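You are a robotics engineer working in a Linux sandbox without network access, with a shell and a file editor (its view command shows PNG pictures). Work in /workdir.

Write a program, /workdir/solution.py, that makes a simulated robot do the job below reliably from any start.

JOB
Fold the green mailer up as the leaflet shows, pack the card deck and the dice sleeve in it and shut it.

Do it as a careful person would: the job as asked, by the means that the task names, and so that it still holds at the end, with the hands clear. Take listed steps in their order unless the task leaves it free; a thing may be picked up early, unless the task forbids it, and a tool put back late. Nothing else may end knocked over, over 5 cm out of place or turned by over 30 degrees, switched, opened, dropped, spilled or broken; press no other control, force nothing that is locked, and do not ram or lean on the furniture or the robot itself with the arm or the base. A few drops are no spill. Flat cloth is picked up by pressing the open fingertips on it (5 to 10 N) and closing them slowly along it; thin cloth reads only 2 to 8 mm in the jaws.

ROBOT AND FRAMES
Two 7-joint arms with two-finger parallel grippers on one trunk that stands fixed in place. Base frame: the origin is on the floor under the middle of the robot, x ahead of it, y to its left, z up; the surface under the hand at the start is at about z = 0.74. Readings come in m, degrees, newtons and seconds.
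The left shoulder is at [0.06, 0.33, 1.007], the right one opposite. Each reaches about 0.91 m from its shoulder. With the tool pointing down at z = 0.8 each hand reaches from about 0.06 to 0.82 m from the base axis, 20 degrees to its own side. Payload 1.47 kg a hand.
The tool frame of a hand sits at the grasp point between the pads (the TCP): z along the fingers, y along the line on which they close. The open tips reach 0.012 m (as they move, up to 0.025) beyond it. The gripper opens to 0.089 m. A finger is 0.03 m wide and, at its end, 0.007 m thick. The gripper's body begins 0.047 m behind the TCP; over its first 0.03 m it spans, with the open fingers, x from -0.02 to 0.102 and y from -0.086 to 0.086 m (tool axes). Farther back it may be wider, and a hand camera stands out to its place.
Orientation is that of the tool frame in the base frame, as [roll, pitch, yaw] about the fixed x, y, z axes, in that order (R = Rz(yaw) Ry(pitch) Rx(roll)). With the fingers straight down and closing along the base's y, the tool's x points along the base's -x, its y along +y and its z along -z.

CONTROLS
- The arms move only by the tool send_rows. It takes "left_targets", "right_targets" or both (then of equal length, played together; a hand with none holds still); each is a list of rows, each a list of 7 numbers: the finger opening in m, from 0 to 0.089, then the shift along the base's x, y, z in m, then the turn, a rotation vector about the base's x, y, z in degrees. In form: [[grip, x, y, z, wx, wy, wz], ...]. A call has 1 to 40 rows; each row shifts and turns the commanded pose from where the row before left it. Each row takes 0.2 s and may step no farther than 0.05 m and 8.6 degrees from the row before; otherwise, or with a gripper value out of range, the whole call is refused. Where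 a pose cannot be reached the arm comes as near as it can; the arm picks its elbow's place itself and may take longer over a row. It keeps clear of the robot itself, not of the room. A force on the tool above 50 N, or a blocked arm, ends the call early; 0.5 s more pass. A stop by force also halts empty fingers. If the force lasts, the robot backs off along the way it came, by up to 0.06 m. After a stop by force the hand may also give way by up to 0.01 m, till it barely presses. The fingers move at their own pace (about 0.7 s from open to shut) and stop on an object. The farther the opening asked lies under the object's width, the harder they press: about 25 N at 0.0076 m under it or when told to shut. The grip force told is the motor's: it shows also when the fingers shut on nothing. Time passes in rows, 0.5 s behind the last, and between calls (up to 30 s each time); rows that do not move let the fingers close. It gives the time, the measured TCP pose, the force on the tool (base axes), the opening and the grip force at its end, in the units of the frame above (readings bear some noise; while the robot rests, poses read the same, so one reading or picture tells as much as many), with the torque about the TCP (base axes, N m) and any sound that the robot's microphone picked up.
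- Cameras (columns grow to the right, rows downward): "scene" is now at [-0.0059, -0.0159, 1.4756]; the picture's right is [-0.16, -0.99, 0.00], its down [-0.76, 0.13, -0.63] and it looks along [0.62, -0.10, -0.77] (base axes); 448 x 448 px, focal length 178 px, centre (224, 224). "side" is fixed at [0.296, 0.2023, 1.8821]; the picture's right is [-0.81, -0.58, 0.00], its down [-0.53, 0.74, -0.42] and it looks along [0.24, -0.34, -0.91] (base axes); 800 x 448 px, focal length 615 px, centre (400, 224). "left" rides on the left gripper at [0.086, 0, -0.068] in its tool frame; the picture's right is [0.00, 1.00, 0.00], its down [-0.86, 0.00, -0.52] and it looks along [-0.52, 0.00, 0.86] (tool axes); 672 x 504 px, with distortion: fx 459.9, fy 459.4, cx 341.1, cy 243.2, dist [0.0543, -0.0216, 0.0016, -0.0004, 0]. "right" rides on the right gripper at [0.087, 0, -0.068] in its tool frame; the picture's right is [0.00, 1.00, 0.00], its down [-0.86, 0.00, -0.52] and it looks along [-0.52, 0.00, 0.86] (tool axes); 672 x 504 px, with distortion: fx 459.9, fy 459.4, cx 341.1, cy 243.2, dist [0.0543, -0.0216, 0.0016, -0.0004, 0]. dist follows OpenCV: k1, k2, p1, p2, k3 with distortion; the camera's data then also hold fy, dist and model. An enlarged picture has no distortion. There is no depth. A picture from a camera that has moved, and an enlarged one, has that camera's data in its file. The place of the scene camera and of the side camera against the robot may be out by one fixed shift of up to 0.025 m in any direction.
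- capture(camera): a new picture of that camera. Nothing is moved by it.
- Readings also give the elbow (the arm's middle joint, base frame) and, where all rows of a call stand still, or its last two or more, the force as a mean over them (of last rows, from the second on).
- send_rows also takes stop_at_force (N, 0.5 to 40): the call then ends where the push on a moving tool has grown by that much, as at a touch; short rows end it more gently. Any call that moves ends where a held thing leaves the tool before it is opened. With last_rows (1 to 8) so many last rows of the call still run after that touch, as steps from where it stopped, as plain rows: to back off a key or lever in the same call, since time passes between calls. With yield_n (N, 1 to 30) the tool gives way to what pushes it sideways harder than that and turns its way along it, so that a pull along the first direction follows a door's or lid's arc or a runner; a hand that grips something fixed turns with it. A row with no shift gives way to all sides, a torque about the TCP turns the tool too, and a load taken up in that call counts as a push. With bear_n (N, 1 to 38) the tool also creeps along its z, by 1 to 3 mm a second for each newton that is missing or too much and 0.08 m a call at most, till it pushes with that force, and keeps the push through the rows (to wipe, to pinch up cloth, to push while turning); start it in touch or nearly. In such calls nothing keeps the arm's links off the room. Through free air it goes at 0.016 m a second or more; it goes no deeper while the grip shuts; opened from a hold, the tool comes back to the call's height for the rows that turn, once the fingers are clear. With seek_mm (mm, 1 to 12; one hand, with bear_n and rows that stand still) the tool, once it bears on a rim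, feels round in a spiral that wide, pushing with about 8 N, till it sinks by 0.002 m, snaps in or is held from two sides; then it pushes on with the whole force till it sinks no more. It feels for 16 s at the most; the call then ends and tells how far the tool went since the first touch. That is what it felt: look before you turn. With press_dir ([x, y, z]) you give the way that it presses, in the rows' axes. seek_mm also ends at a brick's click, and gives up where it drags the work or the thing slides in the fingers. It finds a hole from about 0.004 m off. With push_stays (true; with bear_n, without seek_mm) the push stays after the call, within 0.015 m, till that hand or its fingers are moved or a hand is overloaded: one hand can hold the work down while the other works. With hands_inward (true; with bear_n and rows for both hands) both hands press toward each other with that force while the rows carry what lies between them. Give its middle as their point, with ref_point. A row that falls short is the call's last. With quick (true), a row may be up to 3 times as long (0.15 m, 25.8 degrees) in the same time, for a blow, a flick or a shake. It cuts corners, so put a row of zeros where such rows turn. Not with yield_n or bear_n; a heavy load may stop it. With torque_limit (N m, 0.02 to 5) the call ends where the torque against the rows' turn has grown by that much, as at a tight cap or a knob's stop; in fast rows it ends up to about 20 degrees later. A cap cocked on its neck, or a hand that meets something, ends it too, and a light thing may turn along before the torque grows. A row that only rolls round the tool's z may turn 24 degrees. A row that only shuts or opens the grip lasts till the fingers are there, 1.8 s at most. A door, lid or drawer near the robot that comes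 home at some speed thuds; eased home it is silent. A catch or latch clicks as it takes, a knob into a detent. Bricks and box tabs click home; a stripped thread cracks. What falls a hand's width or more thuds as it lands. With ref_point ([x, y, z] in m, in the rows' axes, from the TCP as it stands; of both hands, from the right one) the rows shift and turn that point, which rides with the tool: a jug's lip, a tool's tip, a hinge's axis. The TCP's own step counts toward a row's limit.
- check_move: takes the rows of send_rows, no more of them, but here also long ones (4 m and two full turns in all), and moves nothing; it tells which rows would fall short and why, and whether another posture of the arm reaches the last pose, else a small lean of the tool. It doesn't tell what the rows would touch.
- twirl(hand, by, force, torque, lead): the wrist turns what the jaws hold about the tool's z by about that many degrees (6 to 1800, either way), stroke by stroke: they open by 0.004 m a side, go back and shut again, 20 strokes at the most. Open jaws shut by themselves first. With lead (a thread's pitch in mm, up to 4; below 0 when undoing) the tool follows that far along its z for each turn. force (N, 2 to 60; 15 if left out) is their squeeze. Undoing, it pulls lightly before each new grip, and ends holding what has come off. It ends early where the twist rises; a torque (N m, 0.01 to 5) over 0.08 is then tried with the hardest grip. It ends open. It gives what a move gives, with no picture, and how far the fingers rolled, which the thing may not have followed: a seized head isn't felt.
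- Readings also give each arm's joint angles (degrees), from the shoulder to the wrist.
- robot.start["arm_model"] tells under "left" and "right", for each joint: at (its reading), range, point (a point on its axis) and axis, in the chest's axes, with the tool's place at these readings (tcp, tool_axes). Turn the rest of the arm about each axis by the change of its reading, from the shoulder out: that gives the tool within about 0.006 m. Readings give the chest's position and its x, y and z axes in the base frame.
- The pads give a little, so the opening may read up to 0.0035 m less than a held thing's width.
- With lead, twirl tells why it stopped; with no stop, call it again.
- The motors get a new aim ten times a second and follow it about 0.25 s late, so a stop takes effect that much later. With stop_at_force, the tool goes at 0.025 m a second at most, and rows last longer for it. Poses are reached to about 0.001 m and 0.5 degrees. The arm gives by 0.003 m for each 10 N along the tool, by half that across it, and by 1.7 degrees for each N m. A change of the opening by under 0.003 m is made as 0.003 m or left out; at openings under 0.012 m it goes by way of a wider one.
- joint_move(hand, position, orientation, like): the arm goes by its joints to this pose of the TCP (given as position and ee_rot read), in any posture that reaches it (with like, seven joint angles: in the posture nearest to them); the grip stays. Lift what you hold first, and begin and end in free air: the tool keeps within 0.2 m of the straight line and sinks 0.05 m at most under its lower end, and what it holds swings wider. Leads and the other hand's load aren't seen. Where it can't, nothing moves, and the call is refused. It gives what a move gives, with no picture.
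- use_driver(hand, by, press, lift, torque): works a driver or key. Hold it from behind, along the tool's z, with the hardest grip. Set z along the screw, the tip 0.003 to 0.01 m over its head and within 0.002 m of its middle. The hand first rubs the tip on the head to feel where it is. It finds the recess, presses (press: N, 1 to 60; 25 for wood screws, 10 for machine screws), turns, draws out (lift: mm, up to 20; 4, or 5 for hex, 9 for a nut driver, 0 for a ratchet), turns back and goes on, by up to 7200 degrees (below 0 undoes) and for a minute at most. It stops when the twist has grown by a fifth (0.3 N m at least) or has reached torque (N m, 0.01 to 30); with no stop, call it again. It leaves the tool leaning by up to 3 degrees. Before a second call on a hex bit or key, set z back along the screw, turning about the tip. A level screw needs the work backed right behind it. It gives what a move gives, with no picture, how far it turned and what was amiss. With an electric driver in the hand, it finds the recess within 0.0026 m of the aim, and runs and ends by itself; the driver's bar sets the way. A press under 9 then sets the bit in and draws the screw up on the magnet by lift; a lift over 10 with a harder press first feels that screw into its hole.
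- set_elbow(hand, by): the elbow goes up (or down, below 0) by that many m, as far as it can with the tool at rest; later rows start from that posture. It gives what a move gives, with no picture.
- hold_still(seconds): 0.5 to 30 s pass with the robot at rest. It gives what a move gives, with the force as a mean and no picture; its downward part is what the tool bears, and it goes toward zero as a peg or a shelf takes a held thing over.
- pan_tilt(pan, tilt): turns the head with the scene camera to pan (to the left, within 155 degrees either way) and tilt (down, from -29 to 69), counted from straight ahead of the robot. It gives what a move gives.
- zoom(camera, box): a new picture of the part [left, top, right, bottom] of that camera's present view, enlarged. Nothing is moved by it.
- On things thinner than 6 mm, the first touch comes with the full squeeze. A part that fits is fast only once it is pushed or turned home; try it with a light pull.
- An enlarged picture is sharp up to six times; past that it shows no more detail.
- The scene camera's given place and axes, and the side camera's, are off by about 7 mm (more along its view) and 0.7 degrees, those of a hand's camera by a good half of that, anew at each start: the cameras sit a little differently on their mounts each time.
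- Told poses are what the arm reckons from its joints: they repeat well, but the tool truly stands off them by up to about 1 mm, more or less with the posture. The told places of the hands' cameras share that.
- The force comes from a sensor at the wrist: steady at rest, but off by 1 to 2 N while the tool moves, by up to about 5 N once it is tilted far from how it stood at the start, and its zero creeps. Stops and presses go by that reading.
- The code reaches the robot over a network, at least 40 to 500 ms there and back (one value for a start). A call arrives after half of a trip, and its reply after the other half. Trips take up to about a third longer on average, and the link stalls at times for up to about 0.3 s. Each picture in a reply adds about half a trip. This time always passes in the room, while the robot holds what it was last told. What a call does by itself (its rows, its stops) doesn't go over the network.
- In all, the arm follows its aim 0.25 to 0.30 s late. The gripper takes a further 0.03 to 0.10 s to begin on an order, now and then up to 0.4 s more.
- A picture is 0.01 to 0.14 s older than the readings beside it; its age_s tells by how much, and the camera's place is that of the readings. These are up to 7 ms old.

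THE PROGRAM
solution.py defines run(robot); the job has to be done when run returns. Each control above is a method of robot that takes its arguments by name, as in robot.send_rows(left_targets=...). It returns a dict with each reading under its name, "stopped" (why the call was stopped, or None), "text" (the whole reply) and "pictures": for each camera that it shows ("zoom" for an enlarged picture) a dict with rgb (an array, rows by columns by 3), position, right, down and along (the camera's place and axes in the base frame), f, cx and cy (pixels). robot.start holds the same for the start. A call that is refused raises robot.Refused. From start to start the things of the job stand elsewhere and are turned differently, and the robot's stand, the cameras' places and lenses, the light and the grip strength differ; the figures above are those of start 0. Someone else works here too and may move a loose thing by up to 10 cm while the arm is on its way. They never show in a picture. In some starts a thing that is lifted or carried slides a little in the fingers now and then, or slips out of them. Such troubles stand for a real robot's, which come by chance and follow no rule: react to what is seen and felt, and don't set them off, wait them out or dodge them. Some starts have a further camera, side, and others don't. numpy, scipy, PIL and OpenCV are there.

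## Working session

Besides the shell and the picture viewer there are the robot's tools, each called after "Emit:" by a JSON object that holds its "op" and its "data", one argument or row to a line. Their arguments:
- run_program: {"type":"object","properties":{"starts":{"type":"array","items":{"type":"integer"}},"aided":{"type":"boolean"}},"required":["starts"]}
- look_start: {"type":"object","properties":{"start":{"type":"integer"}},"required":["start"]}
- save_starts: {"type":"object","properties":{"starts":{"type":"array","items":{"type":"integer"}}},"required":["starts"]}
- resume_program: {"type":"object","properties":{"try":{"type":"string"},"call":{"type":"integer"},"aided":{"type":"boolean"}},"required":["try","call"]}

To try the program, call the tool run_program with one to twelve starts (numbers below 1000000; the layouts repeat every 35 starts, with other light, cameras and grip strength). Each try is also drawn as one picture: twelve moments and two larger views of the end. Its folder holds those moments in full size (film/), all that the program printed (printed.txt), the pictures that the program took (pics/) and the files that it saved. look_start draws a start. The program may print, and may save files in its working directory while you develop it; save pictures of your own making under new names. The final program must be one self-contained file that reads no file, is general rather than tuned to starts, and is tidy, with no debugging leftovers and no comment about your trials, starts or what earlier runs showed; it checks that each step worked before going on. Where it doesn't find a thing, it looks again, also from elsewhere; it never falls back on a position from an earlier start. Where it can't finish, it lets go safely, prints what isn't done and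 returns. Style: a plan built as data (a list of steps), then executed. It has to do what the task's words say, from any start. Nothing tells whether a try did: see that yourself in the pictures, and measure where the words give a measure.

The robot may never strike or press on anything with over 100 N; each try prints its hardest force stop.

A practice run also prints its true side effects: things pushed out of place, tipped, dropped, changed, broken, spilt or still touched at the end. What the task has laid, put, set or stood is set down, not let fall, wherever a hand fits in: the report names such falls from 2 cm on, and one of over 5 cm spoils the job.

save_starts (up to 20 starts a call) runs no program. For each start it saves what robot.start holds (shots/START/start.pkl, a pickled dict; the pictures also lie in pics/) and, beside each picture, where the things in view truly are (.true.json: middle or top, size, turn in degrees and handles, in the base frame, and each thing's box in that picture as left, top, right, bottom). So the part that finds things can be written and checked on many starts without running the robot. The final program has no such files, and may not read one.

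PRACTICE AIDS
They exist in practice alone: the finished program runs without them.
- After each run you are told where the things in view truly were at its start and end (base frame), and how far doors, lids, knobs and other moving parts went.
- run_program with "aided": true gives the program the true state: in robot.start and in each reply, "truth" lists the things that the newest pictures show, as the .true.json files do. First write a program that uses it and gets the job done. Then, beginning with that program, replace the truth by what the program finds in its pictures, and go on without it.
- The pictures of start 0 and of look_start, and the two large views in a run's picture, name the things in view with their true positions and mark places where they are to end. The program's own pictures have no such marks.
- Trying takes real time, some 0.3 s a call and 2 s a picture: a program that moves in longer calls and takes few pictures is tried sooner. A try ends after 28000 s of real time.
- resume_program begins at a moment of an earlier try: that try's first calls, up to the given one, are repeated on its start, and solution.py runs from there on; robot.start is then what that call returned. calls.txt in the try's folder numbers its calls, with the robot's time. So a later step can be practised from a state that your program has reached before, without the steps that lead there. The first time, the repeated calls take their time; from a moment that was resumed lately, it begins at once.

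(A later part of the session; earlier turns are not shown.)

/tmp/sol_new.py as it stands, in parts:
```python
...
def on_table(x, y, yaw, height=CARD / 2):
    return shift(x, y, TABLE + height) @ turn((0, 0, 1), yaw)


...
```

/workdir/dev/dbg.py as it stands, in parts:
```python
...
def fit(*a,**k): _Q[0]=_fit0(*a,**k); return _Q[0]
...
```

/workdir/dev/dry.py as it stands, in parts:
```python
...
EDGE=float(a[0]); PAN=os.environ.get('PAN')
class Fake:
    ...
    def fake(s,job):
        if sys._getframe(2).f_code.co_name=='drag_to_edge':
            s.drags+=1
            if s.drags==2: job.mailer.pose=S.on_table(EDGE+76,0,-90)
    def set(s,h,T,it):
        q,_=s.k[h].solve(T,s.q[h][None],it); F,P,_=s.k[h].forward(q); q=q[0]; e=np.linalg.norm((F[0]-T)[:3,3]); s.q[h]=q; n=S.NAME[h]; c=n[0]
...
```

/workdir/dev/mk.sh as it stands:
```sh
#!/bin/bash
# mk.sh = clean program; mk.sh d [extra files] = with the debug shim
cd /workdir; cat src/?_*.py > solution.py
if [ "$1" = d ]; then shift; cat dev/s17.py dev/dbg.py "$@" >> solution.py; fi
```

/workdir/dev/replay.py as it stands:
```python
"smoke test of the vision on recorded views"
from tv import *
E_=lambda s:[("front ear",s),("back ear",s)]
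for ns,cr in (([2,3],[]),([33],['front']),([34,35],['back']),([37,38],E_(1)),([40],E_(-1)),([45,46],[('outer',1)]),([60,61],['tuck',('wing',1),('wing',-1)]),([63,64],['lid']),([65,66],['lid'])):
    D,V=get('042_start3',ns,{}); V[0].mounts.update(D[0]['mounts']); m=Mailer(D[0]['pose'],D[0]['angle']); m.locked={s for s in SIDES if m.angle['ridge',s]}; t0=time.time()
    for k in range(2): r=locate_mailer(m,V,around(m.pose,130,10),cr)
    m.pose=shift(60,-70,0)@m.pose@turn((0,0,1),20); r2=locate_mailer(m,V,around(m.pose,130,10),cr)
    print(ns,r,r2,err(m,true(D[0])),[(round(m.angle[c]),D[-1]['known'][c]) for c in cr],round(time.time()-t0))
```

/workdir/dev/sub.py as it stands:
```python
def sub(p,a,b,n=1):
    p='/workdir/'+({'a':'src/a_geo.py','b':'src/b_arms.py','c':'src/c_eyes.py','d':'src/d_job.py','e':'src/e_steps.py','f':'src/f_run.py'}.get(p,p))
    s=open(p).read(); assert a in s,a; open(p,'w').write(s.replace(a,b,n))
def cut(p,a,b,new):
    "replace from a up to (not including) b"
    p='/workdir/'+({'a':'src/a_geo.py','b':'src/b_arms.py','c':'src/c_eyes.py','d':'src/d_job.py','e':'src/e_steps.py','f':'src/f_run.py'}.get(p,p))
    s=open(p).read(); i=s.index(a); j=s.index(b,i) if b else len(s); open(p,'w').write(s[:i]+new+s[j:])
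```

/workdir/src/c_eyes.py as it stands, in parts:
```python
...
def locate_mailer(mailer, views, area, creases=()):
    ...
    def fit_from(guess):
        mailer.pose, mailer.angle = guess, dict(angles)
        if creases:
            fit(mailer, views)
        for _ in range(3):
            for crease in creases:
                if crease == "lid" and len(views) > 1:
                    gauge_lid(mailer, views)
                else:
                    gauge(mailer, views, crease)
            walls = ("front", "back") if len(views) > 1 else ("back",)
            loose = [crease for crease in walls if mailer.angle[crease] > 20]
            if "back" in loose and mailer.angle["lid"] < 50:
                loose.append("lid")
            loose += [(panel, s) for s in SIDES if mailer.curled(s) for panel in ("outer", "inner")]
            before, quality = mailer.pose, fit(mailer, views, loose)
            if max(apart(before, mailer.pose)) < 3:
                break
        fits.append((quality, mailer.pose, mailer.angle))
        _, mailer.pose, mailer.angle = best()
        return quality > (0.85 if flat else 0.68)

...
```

```bash
cd /workdir; dev/py - <<'E'
from sub import *
sub('c','''            fit(mailer, views)
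        for _ in range(3):''','''            fit(mailer, views)
        for _ in range(5):''')
E
dev/mk.sh; dev/py dev/replay.py
python3 - <<'E'
import re
p='/workdir/dev/dry.py'; s=open(p).read()
s=s.replace("""        if sys._getframe(2).f_code.co_name=='drag_to_edge':
            s.drags+=1
            if s.drags==2: job.mailer.pose=S.on_table(EDGE+76,0,-90)
""","        pass\n"); open(p,'w').write(s)
E
cat dev/dbg.py; cat dev/s17.py | head -20
```

```text
[2, 3] True True [-1.14 -0.66  0.37] [] 11
[33] True True [-0.37  1.76 -0.03] [(80, 79.6)] 2
[34, 35] True True [ 0.44  0.44 -0.11] [(77, 75.8)] 4
[37, 38] True True [0.6  0.79 0.22] [(94, 91.3), (84, 83.8)] 5
[40] True True [0.53 0.04 0.55] [(90, 90.1), (88, 84.2)] 2
[45, 46] True True [0.79 0.6  0.04] [(90, 89.6)] 3
[60, 61] True True [0.6  0.39 0.36] [(82, 83.2), (102, 103.6), (98, 98.9)] 3
[63, 64] True True [-0.04  0.46 -0.04] [(90, 91.1)] 4
[65, 66] True True [ 0.59  0.13 -0.04] [(83, 83.8)] 3

# ======== debug shim ========
import sys as _s, builtins as _b, pickle as _p
_log=open('log.txt','w'); _J=[]; _D=[]; _N=[0]
def print(*a): _b.print(*a,file=_log,flush=True)
_TR={'front wall':'front','back wall':'back','lid':'lid','tuck flap':'tuck'}
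for _x in SIDES: _TR.update({NAME[_x]+' '+k:(v,_x) for k,v in{'front ear':'front ear','back ear':'back ear','outer wall':'outer','wall top':'ridge','inner wall':'inner','lid wing':'wing'}.items()})
def _k(p): return p[:2] if isinstance(p,str) else (p[0][0]+('e' if 'ear' in p[0] else '')+'LR'[p[1]>0])
def _where():
    f=_s._getframe(2); o=[]
    while f and f.f_code.co_name not in('run','attempt','carry_out'):
        n=f.f_code.co_name
        if n not in('go','trace','play','sweep','jaws','_play','back_off'): o.append(f'{n}:{f.f_lineno}')
        f=f.f_back
    return '<'.join(x if i==len(o)-1 or i==0 and len(o)>2 else x.split(':')[0] for i,x in enumerate(o))
_T={}; _A={}; _IN={}
def _take(r):
    for t in r.get('truth',[]):
        o=_T.get(t['name'])
        if o and t['name'] in('card deck','dice sleeve') and not any(getattr(v,'name',0)==t['name'] for v in _J[0].holds.values()) and np.linalg.norm(np.subtract(o['centre'],t['centre']))>.008:
            it=_J[0].deck if t['name'][0]=='c' else _J[0].dice
            if np.linalg.norm(it.pose[:2,3]/1000-t['centre'][:2])>.012 and abs(t['centre'][1])>.1 or t.get('tilt',0)>20: print('  MOVED',t['name'],o['centre'],t['centre'],t['yaw'],t.get('tilt'))
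        _T[t['name']]=t
        if 'now' in t: _A[_TR[t['name'][13:]]]=t['now']
def _truth(r):
    o=''
    for t in r.get('truth',[]):
        if t['name']=='green mailer' and _J[0].mailer.pose is not None:
            P=_J[0].mailer.pose; d=np.array(t['centre'])*1000-P[:3,3]; o+=f" dbox={d[0]:.0f},{d[1]:.0f},{d[2]:.0f},{wrap(t['yaw']-yaw_of(P)):.0f}"
    tb=_T.get('green mailer')
    for t in r.get('truth',[]):
        if tb and t['name'] in('card deck','dice sleeve') and not any(getattr(v,'name',0)==t['name'] for v in _J[0].holds.values()):
            q=np.r_[apply(np.linalg.inv(on_table(*np.array(tb['centre'][:2])*1000,tb['yaw'])),np.array(t['centre'])*1000),wrap(t['yaw']-tb['yaw'],180),t.get('tilt',0)]
            if np.hypot(*q[:2])<80 and np.abs(q-_IN.get(t['name'],0)).max()>2.5: _IN[t['name']]=q; o+=f" IN{t['name'][:4]}="+','.join(f'{x:.0f}' for x in q)
    for s,it in _J[0].holds.items():
        if isinstance(it,Item):
            for t in r.get('truth',[]):
                if t['name']==it.name: o+=' held='+','.join(f'{x:.0f}' for x in apply(np.linalg.inv(_J[0].arms.pose(s)),np.array(t['centre'])*1000))+f" tilt={t.get('tilt')}"
    return o+' '+' '.join(f"{_k(_TR[t['name'][13:]])}={t['now']:.0f}" for t in r.get('truth',[]) if 'now' in t and min(abs(t['now']),abs(t['now']-90))>2.5)
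_play0=Arms.play
def _play(self,frames,**k):
    try: _play0(self,frames,**k)
    finally:
        r=self.reply; _take(r); o=f"{_where()} t={r['time_s']:.1f}"
        for s in frames[0]:
            if self.aim[s][2,3]>1000: continue
            _q=self.reading(s,'joint angles'); _l=np.degrees(self.kinematics[s].limits); _m=np.minimum(_q-_l[:,0],_l[:,1]-_q)
            if (_m.min()<8 or _q[5]<0) and not hasattr(type(self.robot),'fake'): o+=f' !!J{_m.argmin()+1}:'+','.join(f'{x:.0f}' for x in _q)
            e=(self.pose(s)-frames[-1][s][0])[:3,3]; o+=f" |{NAME[s][0]} e={','.join(f'{x:.0f}' for x in e)} F={','.join(f'{x:.0f}' for x in self.reading(s,'force'))} g={self.opening(s):.1f}"
        odd=[str(v)[:160] for k_,v in r.items() if 'reach' in k_ or k_=='stopped' and v]+[l[:60] for l in r['text'].splitlines() if 'heard' in l]
        if '|' in o or odd: print(o.replace('-0,','0,').replace('-0 ','0 ')+_truth(r),*(['!!']+odd if odd else []))
Arms.play=_play
_post0=Kinematics.posture
def _post(self,poses):
    q,m=_post0(self,poses)
    if m<8 and len(poses)>1: print('  !! margin',round(m),np.round(q).astype(int).tolist(),_where())
    return q,m
Kinematics.posture=_post
_init0=Job.__init__
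def _init(self,robot):
    _J.append(self)
    if 'arm_model' not in robot.start: robot.start.update(_S17)
    _init0(self,robot)
Job.__init__=_init
_view0=Eyes.view
def _view(self,camera,*a):
    r=self.robot.capture(camera=camera); _take(r); j=_J[0]
    _D.append(dict(where=_where(),cam=camera,t=j.arms.reply['time_s'],truth=r.get('truth'),known=dict(_A),mounts=dict(self.mounts),things={k:v for k,v in _T.items() if 'now' not in v},pose=j.mailer.pose,angle=dict(j.mailer.angle),holds={s:str(v) for s,v in j.holds.items()},
        pic={k:v for k,v in r['pictures'][camera].items() if k!='rgb'},jpg=cv2.imencode('.png',r['pictures'][camera]['rgb'])[1]))
    if not hasattr(type(self.robot),'fake'): _p.dump(_D[-1],open(f'view{len(_D):03d}.pkl','wb'))
    return View(camera,r['pictures'][camera],self.mounts)
Eyes.view=_view
def _terr(th,name,per=360):
    t=_T.get(name)
    if not t: return np.round([*th.pose[:2,3],yaw_of(th.pose)]).tolist()
    return 'err='+','.join(f'{x:.1f}' for x in (*(th.pose[:2,3]-np.array(t['centre'][:2])*1000),wrap(yaw_of(th.pose)-t['yaw']-90*(name=='card deck'),per)))
_Q=[0]; _fit0=fit
def fit(*a,**k): _Q[0]=_fit0(*a,**k); return _Q[0]
_look0=Job.look
def _look(self,*c):
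    if hasattr(type(self.eyes.robot),'fake'):
        [self.view_from(s,self.lookout(s)) for s in self.free_hands()]; self.eyes.robot.fake(self); return []
    n=len(_D); r=_look0(self,*c); m=self.mailer
    if len(_D)>n: print('  look',_where().split('<')[-1],f'v{len(_D)} q={_Q[0]:.2f}',_terr(m,'green mailer'),' '.join(f'{_k(k)}={m.angle[k]:.0f}/{_A.get(k,0):.0f}' for k in dict.fromkeys(('front','back','lid')+tuple(c)) if abs(m.angle[k])>3 or k in c),f'edge={self.edge}'*int(m.angle['front']<20))
    return r
Job.look=_look
_li0=locate_item; _se0=search; _S=[0]
def search(*a): r=_se0(*a); _S[0]=r[0][1]; return r
def locate_item(item,*a,**k):
    _Q[0]=0; r=_li0(item,*a,**k); print('  item',item.name[:4],_where().split('<')[0],f'v{len(_D)} {r} s={_S[0]:.2f} q={_Q[0]:.2f}',_terr(item,item.name,180) if r else ''); return r
_ag0=agreement
def agreement(*a):
    r=_ag0(*a)
    if r<.85: print('  agree',_where(),f'v{len(_D)} {r:.2f}')
    return r
def _fake(r):
    global survey,calibrate,locate_item,agreement,table_edge,in_tray,View
    def survey(job):
        job.edge=r.edge; [job.stand_by(s) for s in SIDES]; job.mailer.pose=on_table(*r.box)
        for it,p in zip((job.deck,job.dice),r.items): it.pose=on_table(*p,0); it.seen=True
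    locate_item=agreement=lambda *a,**k:1; table_edge=lambda v:None; View=lambda *a:None; globals()['fit']=lambda *a,**k:1; n=[0]
    def in_tray(job,item):
        job.look(); n[0]+=1
        if n[0] in(1,3): return False
        item.pose=shift(0,31*(n[0] in(4,6)),0)@berth(job,item)[0]; return True
# ---- step dumps / resume
import base64 as _64
_RES=None; _END=99
class _Count:
    def __init__(s,r): s._r=r; s.start=r.start; s.Refused=r.Refused
    def __getattr__(s,n):
        f=getattr(s._r,n)
        def g(**k): _N[0]+=1; return f(**k)
        return g
def _state(job):
    return dict(job={k:v for k,v in job.__dict__.items() if k not in('arms','eyes','mailer','deck','dice','holds','sight','sighted')},holds=dict(job.holds),things={k:dict(pose=getattr(job,k).pose,angle=dict(getattr(job,k).angle),seen=getattr(getattr(job,k),'seen',0),locked=set(job.mailer.locked)) for k in('mailer','deck','dice')},
        aim=job.arms.aim,grip=job.arms.grip,eyes={k:v for k,v in job.eyes.__dict__.items() if k!='robot'},A=_A,T=_T,call=_N[0],start={k:job.arms.robot.start[k] for k in('arm_model','chest axes','chest position')})
_plan0=plan
def plan(job):
    steps=_plan0(job); first=0
    if _RES:
        first,st=_RES; job.__dict__.update(st['job']); job.holds=st['holds']; job.eyes.__dict__.update(st['eyes']); _A.update(st['A']); _T.update(st['T']); _N[0]=st['call']
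        for k,v in st['things'].items(): getattr(job,k).__dict__.update(v)
        if 'locked' in st['job']: job.mailer.locked=st['job']['locked']
        if st['aim']: job.arms.aim=st['aim']
        job.arms.grip=st['grip']
    def wrapped(i,f):
        def attempt(job,*a):
            print(f'STEP {i} {f.__name__} call={_N[0]}')
            if not hasattr(type(job.arms.robot),'fake') and not any(isinstance(v,Item) for v in job.holds.values()): _p.dump(_state(job),open(f'state{i:02d}_{_N[0]}.pkl','wb'))
            return f(job,*a)
        return attempt
    return [(s[0],wrapped(i,s[1]),*s[2:]) for i,s in enumerate(steps)][first:_END]
_run0=run
def run(robot):
    if hasattr(type(robot),'fake'): _fake(robot)
    if _RES: robot.start.update(_RES[1]['start'])
    _run0(robot if hasattr(type(robot),'fake') else _Count(robot))
_S17={'arm_model': {'left': {'at': [40.35, -9.85, -12.53, 118.29, -2.21, 71.33, -151.29], 'range': [[-175.0, 175.0], [-116.0, 118.0], [-175.0, 175.0], [-3.0, 181.0], [-175.0, 175.0], [-95.0, 178.0], [-175.0, 175.0]], 'point': [[0.06, 0.33, 0.0], [0.06, 0.33, 0.0], [0.0218, 0.3624, 0.2887], [0.0677, 0.3384, 0.2974], [0.3754, 0.1733, 0.2612], [0.3754, 0.1733, 0.2612], [0.4421, 0.1367, 0.1642]], 'axis': [[0.0, 0.0, -1.0], [0.6475, 0.7621, 0.0], [0.1303, -0.1107, -0.9853], [0.4692, 0.8823, -0.0371], [-0.8309, 0.4553, 0.32], [0.4804, 0.8771, -0.0006], [0.0001, 0.0006, 1.0]], 'slides': [False, False, False, False, False, False, False], 'tcp': [0.4421, 0.1366, 0.0144], 'tool_axes': [[-1.0, 0.0, 0.0001], [0.0, 1.0, -0.0006], [-0.0001, -0.0006, -1.0]]}, 'right': {'at': [78.91, -33.77, -45.38, 121.01, -23.53, 84.6, -138.83], 'range': [[-175.0, 175.0], [-116.0, 118.0], [-175.0, 175.0], [-3.0, 181.0], [-175.0, 175.0], [-95.0, 178.0], [-175.0, 175.0]], 'point': [[0.06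, -0.33, 0.0], [0.06, -0.33, 0.0], [0.0287, -0.4898, 0.2436], [0.0713, -0.4669, 0.2641], [0.3534, -0.2615, 0.3028], [0.3534, -0.2615, 0.3028], [0.4108, -0.2116, 0.2058]], 'axis': [[0.0, 0.0, 1.0], [-0.9813, 0.1923, 0.0], [-0.1069, -0.5454, 0.8313], [-0.5755, 0.7157, 0.3956], [0.75, 0.6548, -0.0937], [-0.6578, 0.7532, -0.0021], [0.0016, -0.0014, -1.0]], 'slides': [False, False, False, False, False, False, False], 'tcp': [0.411, -0.2118, 0.056], 'tool_axes': [[-1.0, 0.0007, -0.0016], [0.0007, 1.0, -0.0014], [0.0016, -0.0014, -1.0]]}}, 'chest position': [-0.0001, 0.0001, 1.0071], 'chest axes': [[1.0, 0.0, 0.0], [0.0, 1.0, 0.0], [0.0, 0.0, 1.0]]}
```

```bash
cd /workdir; dev/mk.sh d; python3 dev/dry.py 330 500,0,-90 520,300,20 520,-300,20 2>&1 | tail -40; echo 'import solution' > /dev/null; echo "_END=4" > /tmp/e4.py; dev/mk.sh d /tmp/e4.py; for a in "330 566,-63,123" "330 491,-104,-6" "330 574,37,-148" "270 500,100,90" "420 650,-100,60" "270 480,-150,170"; do echo "== $a"; python3 dev/dry.py $a 520,300,20 520,-300,20 2>&1 | tail -12; done
```

```text
== 330 566,-63,123
== 330 491,-104,-6
== 330 574,37,-148
== 270 500,100,90
== 420 650,-100,60
== 270 480,-150,170
```

```bash
cd /workdir; time python3 dev/dry.py 330 566,-63,123 520,300,20 520,-300,20; PAN=1 python3 dev/dry.py 330 566,-63,123 520,300,20 520,-300,20 | tail; dev/mk.sh d; cat dev/last.sh
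```

```text
#!/bin/bash
# last.sh [run glob, default last] [keep regex] [tail]: log with call numbers
python3 - "$@" <<'PY'
import sys,glob,re
a=sys.argv[1:]+['','','200'][len(sys.argv)-1:]
for d in (sorted(glob.glob('/workdir/runs/'+a[0]+'*')) if a[0] else sorted(glob.glob('/workdir/runs/*'))[-1:]):
    C=[(int(l.split()[0]),float(l.split()[1])) for l in open(d+'/calls.txt') if l[0].isdigit() and 'capture' not in l and 'zoom' not in l]
    out=[]
    for l in open(d+'/log.txt'):
        m=re.search(r' t=([\d.]+)',l)
        if m and C: l=l.replace(m[0],' #%d'%min(C,key=lambda c:abs(c[1]-float(m[1])))[0],1)
        if re.search(a[1],l): out.append(re.sub(' +',' ',l).replace('[ ','[').rstrip()[:220])
    print('==',d[14:]); print('\n'.join(out[-int(a[2]):])); p=open(d+'/printed.txt').read()[-300:].strip()
    if p: print(p)
PY
real	0m1.099s
user	0m1.266s
sys	0m0.024s
```

```bash
cd /workdir; dev/mk.sh d; sed -e "s/^S.print=.*/S.print=print/" dev/dry.py > /tmp/dryv.py; time python3 /tmp/dryv.py 330 566,-63,123 520,300,20 520,-300,20 | grep -E "STEP|slide|mailer|Not" | cut -c1-110 | head -40
```

```text
STEP 0 survey call=0
STEP 1 clear_away call=0
STEP 2 clear_away call=0
STEP 3 drag_to_edge call=0
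swing:401<slide<drag_to_edge:933 t=0.0 |l e=0,0,0 F=0,0,12 g=89.0 
swing:401<slide<drag_to_edge:933 t=0.0 |r e=0,0,0 F=0,0,12 g=89.0 
slide<drag_to_edge:933 t=0.0 |l e=0,0,0 F=0,0,12 g=2.0 |r e=0,0,0 F=0,0,12 g=2.0 
slide<drag_to_edge:933 t=0.0 |l e=0,0,0 F=0,0,12 g=2.0 |r e=0,0,0 F=0,0,12 g=2.0 
slide<drag_to_edge:933 t=0.0 |l e=0,0,0 F=0,0,12 g=2.0 |r e=0,0,0 F=0,0,12 g=2.0 
swing:401<slide<drag_to_edge:933 t=0.0 |l e=0,0,0 F=0,0,12 g=89.0 
swing:401<slide<drag_to_edge:933 t=0.0 |r e=0,0,0 F=0,0,12 g=89.0 
slide<drag_to_edge:933 t=0.0 |l e=0,0,0 F=0,0,12 g=2.0 |r e=0,0,0 F=0,0,12 g=2.0 
slide<drag_to_edge:933 t=0.0 |l e=0,0,0 F=0,0,12 g=2.0 |r e=0,0,0 F=0,0,12 g=2.0 
slide<drag_to_edge:933 t=0.0 |l e=0,0,0 F=0,0,12 g=2.0 |r e=0,0,0 F=0,0,12 g=2.0 
swing:401<slide<drag_to_edge:935 t=0.0 |l e=0,0,0 F=0,0,12 g=89.0 
swing:401<slide<drag_to_edge:935 t=0.0 |r e=0,0,0 F=0,0,12 g=89.0 
slide<drag_to_edge:935 t=0.0 |l e=0,0,0 F=0,0,12 g=2.0 |r e=0,0,0 F=0,0,12 g=2.0 
slide<drag_to_edge:935 t=0.0 |l e=0,0,0 F=0,0,12 g=2.0 |r e=0,0,0 F=0,0,12 g=2.0 
slide<drag_to_edge:935 t=0.0 |l e=0,0,0 F=0,0,12 g=2.0 |r e=0,0,0 F=0,0,12 g=2.0 
STEP 4 calibrate call=0
STEP 5 fold_front call=0
STEP 6 fold_back call=0
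STEP 7 fold_ears call=0
STEP 8 fold_ears call=0
STEP 9 roll_side call=0
STEP 10 roll_side call=0
STEP 11 pack call=0
STEP 12 pack call=0
STEP 13 fold_flaps call=0
STEP 14 settle call=0
STEP 15 shut_lid call=0
STEP 16 press_lid call=0
The mailer is folded, packed and shut.
real	0m4.344s
user	0m4.506s
sys	0m0.044s
```

Emit:
{"op": "run_program", "data": {
  "starts": [30,32,34,9,4,67],
  "aided": true
}}

```text
start 30: the program ran to its end; ended at 1073 s after 562 calls; force stops 0; side effects: none; picture: runs/067_start30/film.png
truly, at the start (base frame, m): green mailer middle [0.419, -0.191, 0.741], turned -106.0 degrees; card deck middle [0.479, 0.141, 0.749], turned -82.0 degrees; green mailer inside top [0.423, -0.192, 0.742], turned -106.0 degrees; dice sleeve middle [0.427, -0.475, 0.751], turned 43.0 degrees; green mailer right back ear middle [0.467, -0.322, 0.741], turned to 0.0 degrees (shut 90.0, open 0.0); green mailer right inner wall middle [0.366, -0.371, 0.741], turned to 0.0 degrees (shut 90.0, open 0.0); green mailer right wall top middle [0.375, -0.34, 0.741], turned to 0.0 degrees (shut 90.0, open 0.0); green mailer right outer wall middle [0.385, -0.308, 0.741], turned to -0.0 degrees (shut 90.0, open 0.0); green mailer right lid wing middle [0.551, -0.34, 0.741], turned to 0.0 degrees (shut 90.0, open 0.0); green mailer back wall middle [0.5, -0.215, 0.741], turned to -0.0 degrees (shut 90.0, open 0.0); green mailer right front ear middle [0.308, -0.275, 0.741], turned to -0.0 degrees (shut 90.0, open 0.0); green mailer left wall top middle [0.463, -0.042, 0.741], turned to 0.0 degrees (shut 90.0, open 0.0); green mailer left inner wall middle [0.472, -0.01, 0.741], turned to 0.0 degrees (shut 90.0, open 0.0); green mailer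 left outer wall middle [0.453, -0.074, 0.741], turned to -0.0 degrees (shut 90.0, open 0.0); green mailer lid middle [0.58, -0.238, 0.741], turned to -0.0 degrees (shut 90.0, open 0.0); green mailer left front ear middle [0.371, -0.06, 0.741], turned to -0.0 degrees (shut 90.0, open 0.0)
truly, at the end (base frame, m): green mailer middle [0.515, 0.005, 0.741], turned -92.0 degrees; card deck middle [0.521, 0.003, 0.751], turned 90.0 degrees; green mailer inside top [0.519, 0.005, 0.742], turned -92.0 degrees; dice sleeve middle [0.505, 0.01, 0.772], turned 89.0 degrees; green mailer right wall top middle [0.513, -0.084, 0.803], turned to 89.6 degrees (shut 90.0, open 0.0); green mailer left wall top middle [0.518, 0.094, 0.803], turned to 88.1 degrees (shut 90.0, open 0.0); green mailer right outer wall middle [0.513, -0.086, 0.772], turned to 89.6 degrees (shut 90.0, open 0.0); green mailer left outer wall middle [0.518, 0.096, 0.772], turned to 89.6 degrees (shut 90.0, open 0.0); leaflet middle [0.806, -0.258, 0.873], turned -104.0 degrees; green mailer left inner wall middle [0.518, 0.091, 0.773], turned to 91.9 degrees (shut 90.0, open 0.0); green mailer right inner wall middle [0.513, -0.081, 0.773], turned to 90.4 degrees (shut 90.0, open 0.0); green mailer left front ear middle [0.488, 0.095, 0.771], turned to 89.5 degrees (shut 90.0, open 0.0); green mailer left lid wing middle [0.518, 0.084, 0.778], turned to 98.4 degrees (shut 90.0, open 0.0); green mailer right back ear middle [0.542, -0.084, 0.77], turned to 89.5 degrees (shut 90.0, open 0.0); green mailer right lid wing middle [0.513, -0.072, 0.778], turned to 103.2 degrees (shut 90.0, open 0.0); green mailer right front ear middle [0.482, -0.083, 0.771], turned to 89.6 degrees (shut 90.0, open 0.0)
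truly, parts that move: green mailer right back ear turns from 90 (shut) to 0 (open) degrees: 0 at the start, -34.6 to 154.9 on the way, 89.5 at the end; green mailer right inner wall turns from 90 (shut) to 0 (open) degrees: 0 at the start, 0 to 104.8 on the way, 90.4 at the end; green mailer right wall top turns from 90 (shut) to 0 (open) degrees: 0 at the start, 0 to 102.7 on the way, 89.6 at the end; green mailer right outer wall turns from 90 (shut) to 0 (open) degrees: -0 at the start, -0.1 to 90.4 on the way, 89.6 at the end; green mailer right lid wing turns from 90 (shut) to 0 (open) degrees: 0 at the start, 0 to 172 on the way, 103.2 at the end; green mailer back wall turns from 90 (shut) to 0 (open) degrees: -0 at the start, -0.6 to 145.3 on the way, 90.9 at the end; green mailer right front ear turns from 90 (shut) to 0 (open) degrees: -0 at the start, -9.7 to 166.3 on the way, 89.6 at the end; green mailer left wall top turns from 90 (shut) to 0 (open) degrees: 0 at the start, 0 to 103.5 on the way, 88.1 at the end

start 32: the program ran to its end; ended at 1284 s after 587 calls; force stops 0; side effects: none; picture: runs/067_start32/film.png
truly, at the start (base frame, m): green mailer middle [0.566, -0.063, 0.741], turned 123.0 degrees; card deck middle [0.629, 0.2, 0.749], turned -17.0 degrees; green mailer inside top [0.563, -0.065, 0.742], turned 123.0 degrees; dice sleeve middle [0.441, -0.346, 0.751], turned 119.0 degrees; green mailer left back ear middle [0.557, -0.201, 0.741], turned to 0.0 degrees (shut 90.0, open 0.0); green mailer left lid wing middle [0.481, -0.243, 0.741], turned to 0.0 degrees (shut 90.0, open 0.0); green mailer left inner wall middle [0.668, -0.221, 0.741], turned to 0.0 degrees (shut 90.0, open 0.0); green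 mailer left wall top middle [0.65, -0.193, 0.741], turned to 0.0 degrees (shut 90.0, open 0.0); green mailer left outer wall middle [0.632, -0.165, 0.741], turned to -0.0 degrees (shut 90.0, open 0.0); green mailer back wall middle [0.495, -0.108, 0.741], turned to -0.0 degrees (shut 90.0, open 0.0); green mailer lid middle [0.425, -0.153, 0.741], turned to -0.0 degrees (shut 90.0, open 0.0); green mailer left front ear middle [0.696, -0.112, 0.741], turned to -0.0 degrees (shut 90.0, open 0.0); green mailer tuck flap middle [0.357, -0.197, 0.741], turned to -0.0 degrees (shut 90.0, open 0.0); green mailer front wall middle [0.637, -0.017, 0.741], turned to 0.0 degrees (shut 90.0, open 0.0); green mailer right lid wing middle [0.367, -0.065, 0.741], turned to 0.0 degrees (shut 90.0, open 0.0); green mailer right back ear middle [0.436, -0.013, 0.741], turned to 0.0 degrees (shut 90.0, open 0.0)
truly, at the end (base frame, m): green mailer middle [0.514, 0.004, 0.741], turned -90.0 degrees; card deck middle [0.515, 0.004, 0.751], turned -91.0 degrees; green mailer inside top [0.518, 0.004, 0.742], turned -90.0 degrees; dice sleeve middle [0.501, 0.004, 0.772], turned 89.0 degrees; green mailer left wall top middle [0.514, 0.092, 0.803], turned to 89.4 degrees (shut 90.0, open 0.0); green mailer right wall top middle [0.513, -0.085, 0.803], turned to 90.2 degrees (shut 90.0, open 0.0); green mailer left outer wall middle [0.514, 0.095, 0.772], turned to 89.6 degrees (shut 90.0, open 0.0); green mailer right outer wall middle [0.513, -0.087, 0.772], turned to 89.6 degrees (shut 90.0, open 0.0); green mailer left inner wall middle [0.514, 0.09, 0.773], turned to 90.5 degrees (shut 90.0, open 0.0); green mailer left lid wing middle [0.514, 0.082, 0.778], turned to 99.1 degrees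 (shut 90.0, open 0.0); green mailer right inner wall middle [0.513, -0.083, 0.773], turned to 89.8 degrees (shut 90.0, open 0.0); green mailer left front ear middle [0.484, 0.093, 0.771], turned to 89.5 degrees (shut 90.0, open 0.0); green mailer left back ear middle [0.544, 0.092, 0.77], turned to 89.5 degrees (shut 90.0, open 0.0); green mailer right front ear middle [0.482, -0.085, 0.771], turned to 89.8 degrees (shut 90.0, open 0.0); green mailer right lid wing middle [0.513, -0.074, 0.778], turned to 103.2 degrees (shut 90.0, open 0.0); green mailer right back ear middle [0.542, -0.085, 0.77], turned to 89.9 degrees (shut 90.0, open 0.0)
truly, parts that move: green mailer left back ear turns from 90 (shut) to 0 (open) degrees: 0 at the start, -1.2 to 156 on the way, 89.5 at the end; green mailer left lid wing turns from 90 (shut) to 0 (open) degrees: 0 at the start, 0 to 172 on the way, 99.1 at the end; green mailer left inner wall turns from 90 (shut) to 0 (open) degrees: 0 at the start, 0 to 106.2 on the way, 90.5 at the end; green mailer left wall top turns from 90 (shut) to 0 (open) degrees: 0 at the start, 0 to 103.5 on the way, 89.4 at the end; green mailer left outer wall turns from 90 (shut) to 0 (open) degrees: -0 at the start, -0 to 90.4 on the way, 89.6 at the end; green mailer back wall turns from 90 (shut) to 0 (open) degrees: -0 at the start, -0.6 to 145.5 on the way, 91.2 at the end; green mailer lid turns from 90 (shut) to 0 (open) degrees: -0 at the start, -0.7 to 91.1 on the way, 91.1 at the end; green mailer left front ear turns from 90 (shut) to 0 (open) degrees: -0 at the start, -9.9 to 167.8 on the way, 89.5 at the end

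start 34: the program ran to its end; ended at 1055 s after 557 calls; force stops 0; side effects: none; picture: runs/067_start34/film.png
truly, at the start (base frame, m): green mailer middle [0.464, -0.162, 0.741], turned -106.0 degrees; card deck middle [0.508, 0.196, 0.749], turned -178.0 degrees; green mailer inside top [0.468, -0.163, 0.742], turned -106.0 degrees; dice sleeve middle [0.627, -0.363, 0.752], turned -30.0 degrees; green mailer left inner wall middle [0.516, 0.019, 0.741], turned to -0.0 degrees (shut 90.0, open 0.0); green mailer left wall top middle [0.507, -0.013, 0.741], turned to -0.0 degrees (shut 90.0, open 0.0); green mailer left front ear middle [0.416, -0.031, 0.741], turned to -0.0 degrees (shut 90.0, open 0.0); green mailer left outer wall middle [0.498, -0.045, 0.741], turned to -0.0 degrees (shut 90.0, open 0.0); green mailer right inner wall middle [0.411, -0.343, 0.741], turned to 0.0 degrees (shut 90.0, open 0.0); green mailer right wall top middle [0.42, -0.311, 0.741], turned to 0.0 degrees (shut 90.0, open 0.0); green mailer right outer wall middle [0.43, -0.279, 0.741], turned to -0.0 degrees (shut 90.0, open 0.0); green mailer left back ear middle [0.575, -0.078, 0.741], turned to 0.0 degrees (shut 90.0, open 0.0); green mailer right front ear middle [0.353, -0.246, 0.741], turned to -0.0 degrees (shut 90.0, open 0.0); green mailer right back ear middle [0.512, -0.293, 0.741], turned to 0.0 degrees (shut 90.0, open 0.0); green mailer front wall middle [0.383, -0.138, 0.741], turned to 0.0 degrees (shut 90.0, open 0.0); green mailer right lid wing middle [0.596, -0.311, 0.741], turned to -0.0 degrees (shut 90.0, open 0.0)
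truly, at the end (base frame, m): green mailer middle [0.515, 0.004, 0.741], turned -91.0 degrees; green mailer inside top [0.519, 0.004, 0.742], turned -91.0 degrees; dice sleeve middle [0.503, 0.0, 0.772], turned 88.0 degrees; green mailer left wall top middle [0.517, 0.092, 0.803], turned to 88.8 degrees (shut 90.0, open 0.0); green mailer right wall top middle [0.513, -0.085, 0.803], turned to 90.3 degrees (shut 90.0, open 0.0); green mailer left outer wall middle [0.517, 0.095, 0.772], turned to 89.6 degrees (shut 90.0, open 0.0); green mailer right outer wall middle [0.513, -0.087, 0.772], turned to 89.6 degrees (shut 90.0, open 0.0); green mailer left inner wall middle [0.516, 0.09, 0.773], turned to 91.2 degrees (shut 90.0, open 0.0); green mailer right inner wall middle [0.513, -0.083, 0.773], turned to 89.8 degrees (shut 90.0, open 0.0); green mailer left lid wing middle [0.516, 0.083, 0.778], turned to 98.4 degrees (shut 90.0, open 0.0); green mailer left front ear middle [0.486, 0.093, 0.771], turned to 89.5 degrees (shut 90.0, open 0.0); green mailer right back ear middle [0.543, -0.085, 0.77], turned to 89.5 degrees (shut 90.0, open 0.0); green mailer right lid wing middle [0.514, -0.073, 0.778], turned to 103.2 degrees (shut 90.0, open 0.0); green mailer left back ear middle [0.546, 0.092, 0.77], turned to 89.5 degrees (shut 90.0, open 0.0); green mailer right front ear middle [0.483, -0.084, 0.771], turned to 89.6 degrees (shut 90.0, open 0.0); green mailer lid middle [0.515, 0.004, 0.801], turned to 91.4 degrees (shut 90.0, open 0.0)
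truly, parts that move: green mailer left inner wall turns from 90 (shut) to 0 (open) degrees: -0 at the start, -0 to 106.2 on the way, 91.2 at the end; green mailer left wall top turns from 90 (shut) to 0 (open) degrees: -0 at the start, -0 to 103.6 on the way, 88.8 at the end; green mailer left front ear turns from 90 (shut) to 0 (open) degrees: -0 at the start, -10 to 166.6 on the way, 89.5 at the end; green mailer left outer wall turns from 90 (shut) to 0 (open) degrees: -0 at the start, -0 to 90.4 on the way, 89.6 at the end; green mailer right inner wall turns from 90 (shut) to 0 (open) degrees: 0 at the start, 0 to 106.5 on the way, 89.8 at the end; green mailer right wall top turns from 90 (shut) to 0 (open) degrees: 0 at the start, 0 to 103.6 on the way, 90.3 at the end; green mailer right outer wall turns from 90 (shut) to 0 (open) degrees: -0 at the start, -0 to 90.5 on the way, 89.6 at the end; green mailer left back ear turns from 90 (shut) to 0 (open) degrees: 0 at the start, -1.2 to 155.5 on the way, 89.5 at the end

start 9: the program ran to its end; ended at 1371 s after 777 calls; force stops 0; side effects: none; picture: runs/067_start9/film.png
truly, at the start (base frame, m): green mailer middle [0.491, -0.104, 0.741], turned -6.0 degrees; card deck middle [0.463, 0.361, 0.749], turned 125.0 degrees; green mailer inside top [0.492, -0.1, 0.742], turned -6.0 degrees; dice sleeve middle [0.448, -0.285, 0.751], turned -37.0 degrees; green mailer front wall middle [0.483, -0.188, 0.741], turned to 0.0 degrees (shut 90.0, open 0.0); green mailer right front ear middle [0.594, -0.198, 0.741], turned to -0.0 degrees (shut 90.0, open 0.0); green mailer tuck flap middle [0.516, 0.142, 0.741], turned to -0.0 degrees (shut 90.0, open 0.0); green mailer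 lid middle [0.508, 0.063, 0.741], turned to -0.0 degrees (shut 90.0, open 0.0); green mailer right outer wall middle [0.613, -0.117, 0.741], turned to -0.0 degrees (shut 90.0, open 0.0); green mailer left lid wing middle [0.403, 0.074, 0.741], turned to 0.0 degrees (shut 90.0, open 0.0); green mailer right wall top middle [0.646, -0.12, 0.741], turned to 0.0 degrees (shut 90.0, open 0.0); green mailer left front ear middle [0.372, -0.176, 0.741], turned to -0.0 degrees (shut 90.0, open 0.0); green mailer right inner wall middle [0.678, -0.123, 0.741], turned to 0.0 degrees (shut 90.0, open 0.0); green mailer back wall middle [0.5, -0.02, 0.741], turned to -0.0 degrees (shut 90.0, open 0.0); green mailer right lid wing middle [0.613, 0.053, 0.741], turned to 0.0 degrees (shut 90.0, open 0.0); green mailer left back ear middle [0.388, -0.011, 0.741], turned to 0.0 degrees (shut 90.0, open 0.0)
truly, at the end (base frame, m): green mailer middle [0.514, 0.018, 0.741], turned -91.0 degrees; card deck middle [0.515, 0.016, 0.751], turned 89.0 degrees; green mailer inside top [0.518, 0.018, 0.742], turned -91.0 degrees; dice sleeve middle [0.499, 0.017, 0.772], turned 89.0 degrees; green mailer left wall top middle [0.515, 0.106, 0.803], turned to 89.0 degrees (shut 90.0, open 0.0); green mailer right wall top middle [0.512, -0.071, 0.803], turned to 89.2 degrees (shut 90.0, open 0.0); green mailer left outer wall middle [0.515, 0.109, 0.772], turned to 89.6 degrees (shut 90.0, open 0.0); green mailer right outer wall middle [0.512, -0.073, 0.772], turned to 89.6 degrees (shut 90.0, open 0.0); green mailer left inner wall middle [0.515, 0.104, 0.773], turned to 90.9 degrees (shut 90.0, open 0.0); green mailer left lid wing middle [0.515, 0.097, 0.778], turned to 98.2 degrees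 (shut 90.0, open 0.0); green mailer left front ear middle [0.485, 0.107, 0.771], turned to 89.5 degrees (shut 90.0, open 0.0); green mailer left back ear middle [0.545, 0.106, 0.77], turned to 89.5 degrees (shut 90.0, open 0.0); green mailer right inner wall middle [0.512, -0.069, 0.773], turned to 90.8 degrees (shut 90.0, open 0.0); green mailer right back ear middle [0.541, -0.072, 0.77], turned to 89.5 degrees (shut 90.0, open 0.0); green mailer right lid wing middle [0.512, -0.06, 0.778], turned to 103.2 degrees (shut 90.0, open 0.0); green mailer right front ear middle [0.481, -0.07, 0.771], turned to 89.5 degrees (shut 90.0, open 0.0)
truly, parts that move: green mailer front wall turns from 90 (shut) to 0 (open) degrees: 0 at the start, 0 to 145.7 on the way, 89.4 at the end; green mailer right front ear turns from 90 (shut) to 0 (open) degrees: -0 at the start, -9.7 to 164.8 on the way, 89.5 at the end; green mailer tuck flap turns from 90 (shut) to 0 (open) degrees: -0 at the start, -0 to 133.3 on the way, 88.4 at the end; green mailer lid turns from 90 (shut) to 0 (open) degrees: -0 at the start, -0.5 to 91.2 on the way, 91.2 at the end; green mailer right outer wall turns from 90 (shut) to 0 (open) degrees: -0 at the start, -0 to 90.5 on the way, 89.6 at the end; green mailer left lid wing turns from 90 (shut) to 0 (open) degrees: 0 at the start, 0 to 172 on the way, 98.2 at the end; green mailer right wall top turns from 90 (shut) to 0 (open) degrees: 0 at the start, 0 to 103.2 on the way, 89.2 at the end; green mailer left front ear turns from 90 (shut) to 0 (open) degrees: -0 at the start, -9.7 to 169.2 on the way, 89.5 at the end

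start 4: the program ran to its end; ended at 1199 s after 567 calls; force stops 0; side effects: none; picture: runs/067_start4/film.png
truly, at the start (base frame, m): green mailer middle [0.574, 0.037, 0.741], turned -148.0 degrees; card deck middle [0.614, 0.297, 0.749], turned 94.0 degrees; green mailer inside top [0.576, 0.034, 0.742], turned -148.0 degrees; dice sleeve middle [0.623, -0.313, 0.751], turned 34.0 degrees; green mailer right inner wall middle [0.415, -0.063, 0.741], turned to 0.0 degrees (shut 90.0, open 0.0); green mailer right back ear middle [0.523, -0.093, 0.741], turned to 0.0 degrees (shut 90.0, open 0.0); green mailer right wall top middle [0.443, -0.045, 0.741], turned to 0.0 degrees (shut 90.0, open 0.0); green mailer right outer wall middle [0.471, -0.028, 0.741], turned to -0.0 degrees (shut 90.0, open 0.0); green mailer front wall middle [0.529, 0.108, 0.741], turned to 0.0 degrees (shut 90.0, open 0.0); green mailer right front ear middle [0.435, 0.048, 0.741], turned to -0.0 degrees (shut 90.0, open 0.0); green mailer right lid wing middle [0.574, -0.162, 0.741], turned to 0.0 degrees (shut 90.0, open 0.0); green mailer left front ear middle [0.625, 0.167, 0.741], turned to -0.0 degrees (shut 90.0, open 0.0); green mailer back wall middle [0.619, -0.035, 0.741], turned to -0.0 degrees (shut 90.0, open 0.0); green mailer lid middle [0.663, -0.105, 0.741], turned to -0.0 degrees (shut 90.0, open 0.0); green mailer left outer wall middle [0.677, 0.102, 0.741], turned to -0.0 degrees (shut 90.0, open 0.0); green mailer tuck flap middle [0.706, -0.173, 0.741], turned to -0.0 degrees (shut 90.0, open 0.0)
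truly, at the end (base frame, m): green mailer middle [0.515, 0.003, 0.741], turned -91.0 degrees; card deck middle [0.519, 0.003, 0.751], turned -91.0 degrees; green mailer inside top [0.519, 0.003, 0.742], turned -91.0 degrees; dice sleeve middle [0.502, 0.005, 0.772], turned 89.0 degrees; green mailer right wall top middle [0.513, -0.085, 0.803], turned to 90.0 degrees (shut 90.0, open 0.0); green mailer left wall top middle [0.516, 0.092, 0.803], turned to 90.5 degrees (shut 90.0, open 0.0); green mailer right outer wall middle [0.513, -0.088, 0.772], turned to 89.6 degrees (shut 90.0, open 0.0); green mailer left outer wall middle [0.516, 0.094, 0.772], turned to 89.6 degrees (shut 90.0, open 0.0); green mailer right inner wall middle [0.513, -0.083, 0.773], turned to 90.0 degrees (shut 90.0, open 0.0); green mailer left inner wall middle [0.516, 0.09, 0.773], turned to 89.6 degrees (shut 90.0, open 0.0); green mailer left lid wing middle [0.516, 0.082, 0.778], turned to 99.0 degrees (shut 90.0, open 0.0); green mailer left front ear middle [0.486, 0.093, 0.771], turned to 89.5 degrees (shut 90.0, open 0.0); green mailer right back ear middle [0.542, -0.085, 0.77], turned to 90.0 degrees (shut 90.0, open 0.0); green mailer right lid wing middle [0.513, -0.074, 0.778], turned to 103.2 degrees (shut 90.0, open 0.0); green mailer right front ear middle [0.483, -0.084, 0.771], turned to 89.8 degrees (shut 90.0, open 0.0); green mailer left back ear middle [0.546, 0.092, 0.77], turned to 89.5 degrees (shut 90.0, open 0.0)
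truly, parts that move: green mailer right inner wall turns from 90 (shut) to 0 (open) degrees: 0 at the start, 0 to 105.2 on the way, 90 at the end; green mailer right back ear turns from 90 (shut) to 0 (open) degrees: 0 at the start, -34.6 to 156.8 on the way, 90 at the end; green mailer right wall top turns from 90 (shut) to 0 (open) degrees: 0 at the start, 0 to 103.1 on the way, 90 at the end; green mailer right outer wall turns from 90 (shut) to 0 (open) degrees: -0 at the start, -0 to 90.6 on the way, 89.6 at the end; green mailer front wall turns from 90 (shut) to 0 (open) degrees: 0 at the start, 0 to 145.7 on the way, 89.3 at the end; green mailer right front ear turns from 90 (shut) to 0 (open) degrees: -0 at the start, -9.8 to 165.9 on the way, 89.8 at the end; green mailer right lid wing turns from 90 (shut) to 0 (open) degrees: 0 at the start, 0 to 172 on the way, 103.2 at the end; green mailer left front ear turns from 90 (shut) to 0 (open) degrees: -0 at the start, -9.8 to 167.3 on the way, 89.5 at the end

start 67: the program ran to its end; ended at 1092 s after 582 calls; force stops 0; side effects: none; picture: runs/067_start67/film.png
truly, at the start (base frame, m): green mailer middle [0.566, -0.063, 0.741], turned 123.0 degrees; card deck middle [0.629, 0.2, 0.749], turned -17.0 degrees; green mailer inside top [0.563, -0.065, 0.742], turned 123.0 degrees; dice sleeve middle [0.441, -0.346, 0.751], turned 119.0 degrees; green mailer lid middle [0.425, -0.153, 0.741], turned to -0.0 degrees (shut 90.0, open 0.0); green mailer tuck flap middle [0.357, -0.197, 0.741], turned to -0.0 degrees (shut 90.0, open 0.0); green mailer left lid wing middle [0.481, -0.243, 0.741], turned to 0.0 degrees (shut 90.0, open 0.0); green mailer back wall middle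 [0.495, -0.108, 0.741], turned to -0.0 degrees (shut 90.0, open 0.0); green mailer left back ear middle [0.557, -0.201, 0.741], turned to 0.0 degrees (shut 90.0, open 0.0); green mailer right lid wing middle [0.367, -0.065, 0.741], turned to 0.0 degrees (shut 90.0, open 0.0); green mailer right inner wall middle [0.464, 0.096, 0.741], turned to 0.0 degrees (shut 90.0, open 0.0); green mailer right wall top middle [0.482, 0.068, 0.741], turned to 0.0 degrees (shut 90.0, open 0.0); green mailer right back ear middle [0.436, -0.013, 0.741], turned to 0.0 degrees (shut 90.0, open 0.0); green mailer right outer wall middle [0.5, 0.04, 0.741], turned to -0.0 degrees (shut 90.0, open 0.0); green mailer left outer wall middle [0.632, -0.165, 0.741], turned to -0.0 degrees (shut 90.0, open 0.0); green mailer left wall top middle [0.65, -0.193, 0.741], turned to 0.0 degrees (shut 90.0, open 0.0)
truly, at the end (base frame, m): green mailer middle [0.513, 0.003, 0.741], turned -92.0 degrees; card deck middle [0.513, 0.004, 0.751], turned -92.0 degrees; green mailer inside top [0.517, 0.003, 0.742], turned -92.0 degrees; dice sleeve middle [0.499, 0.003, 0.772], turned 87.0 degrees; green mailer right wall top middle [0.509, -0.085, 0.803], turned to 88.4 degrees (shut 90.0, open 0.0); green mailer left wall top middle [0.516, 0.092, 0.803], turned to 88.2 degrees (shut 90.0, open 0.0); green mailer right outer wall middle [0.509, -0.088, 0.772], turned to 89.6 degrees (shut 90.0, open 0.0); green mailer left outer wall middle [0.516, 0.094, 0.772], turned to 89.6 degrees (shut 90.0, open 0.0); green mailer right inner wall middle [0.51, -0.083, 0.773], turned to 91.6 degrees (shut 90.0, open 0.0); green mailer left inner wall middle [0.516, 0.09, 0.773], turned to 91.7 degrees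 (shut 90.0, open 0.0); green mailer left front ear middle [0.486, 0.093, 0.771], turned to 89.5 degrees (shut 90.0, open 0.0); green mailer left lid wing middle [0.516, 0.083, 0.778], turned to 98.2 degrees (shut 90.0, open 0.0); green mailer right back ear middle [0.539, -0.086, 0.77], turned to 89.5 degrees (shut 90.0, open 0.0); green mailer right lid wing middle [0.51, -0.074, 0.778], turned to 103.2 degrees (shut 90.0, open 0.0); green mailer right front ear middle [0.479, -0.084, 0.771], turned to 89.5 degrees (shut 90.0, open 0.0); green mailer left back ear middle [0.546, 0.091, 0.77], turned to 89.5 degrees (shut 90.0, open 0.0)
truly, parts that move: green mailer lid turns from 90 (shut) to 0 (open) degrees: -0 at the start, -0.5 to 91.3 on the way, 91.3 at the end; green mailer tuck flap turns from 90 (shut) to 0 (open) degrees: -0 at the start, -0 to 133.5 on the way, 88.3 at the end; green mailer left lid wing turns from 90 (shut) to 0 (open) degrees: 0 at the start, 0 to 172 on the way, 98.2 at the end; green mailer back wall turns from 90 (shut) to 0 (open) degrees: -0 at the start, -0.7 to 145.7 on the way, 90.9 at the end; green mailer left back ear turns from 90 (shut) to 0 (open) degrees: 0 at the start, -1.2 to 154.3 on the way, 89.5 at the end; green mailer right lid wing turns from 90 (shut) to 0 (open) degrees: 0 at the start, 0 to 172 on the way, 103.2 at the end; green mailer right inner wall turns from 90 (shut) to 0 (open) degrees: 0 at the start, 0 to 95.5 on the way, 91.6 at the end; green mailer right wall top turns from 90 (shut) to 0 (open) degrees: 0 at the start, 0 to 103.3 on the way, 88.4 at the end
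```

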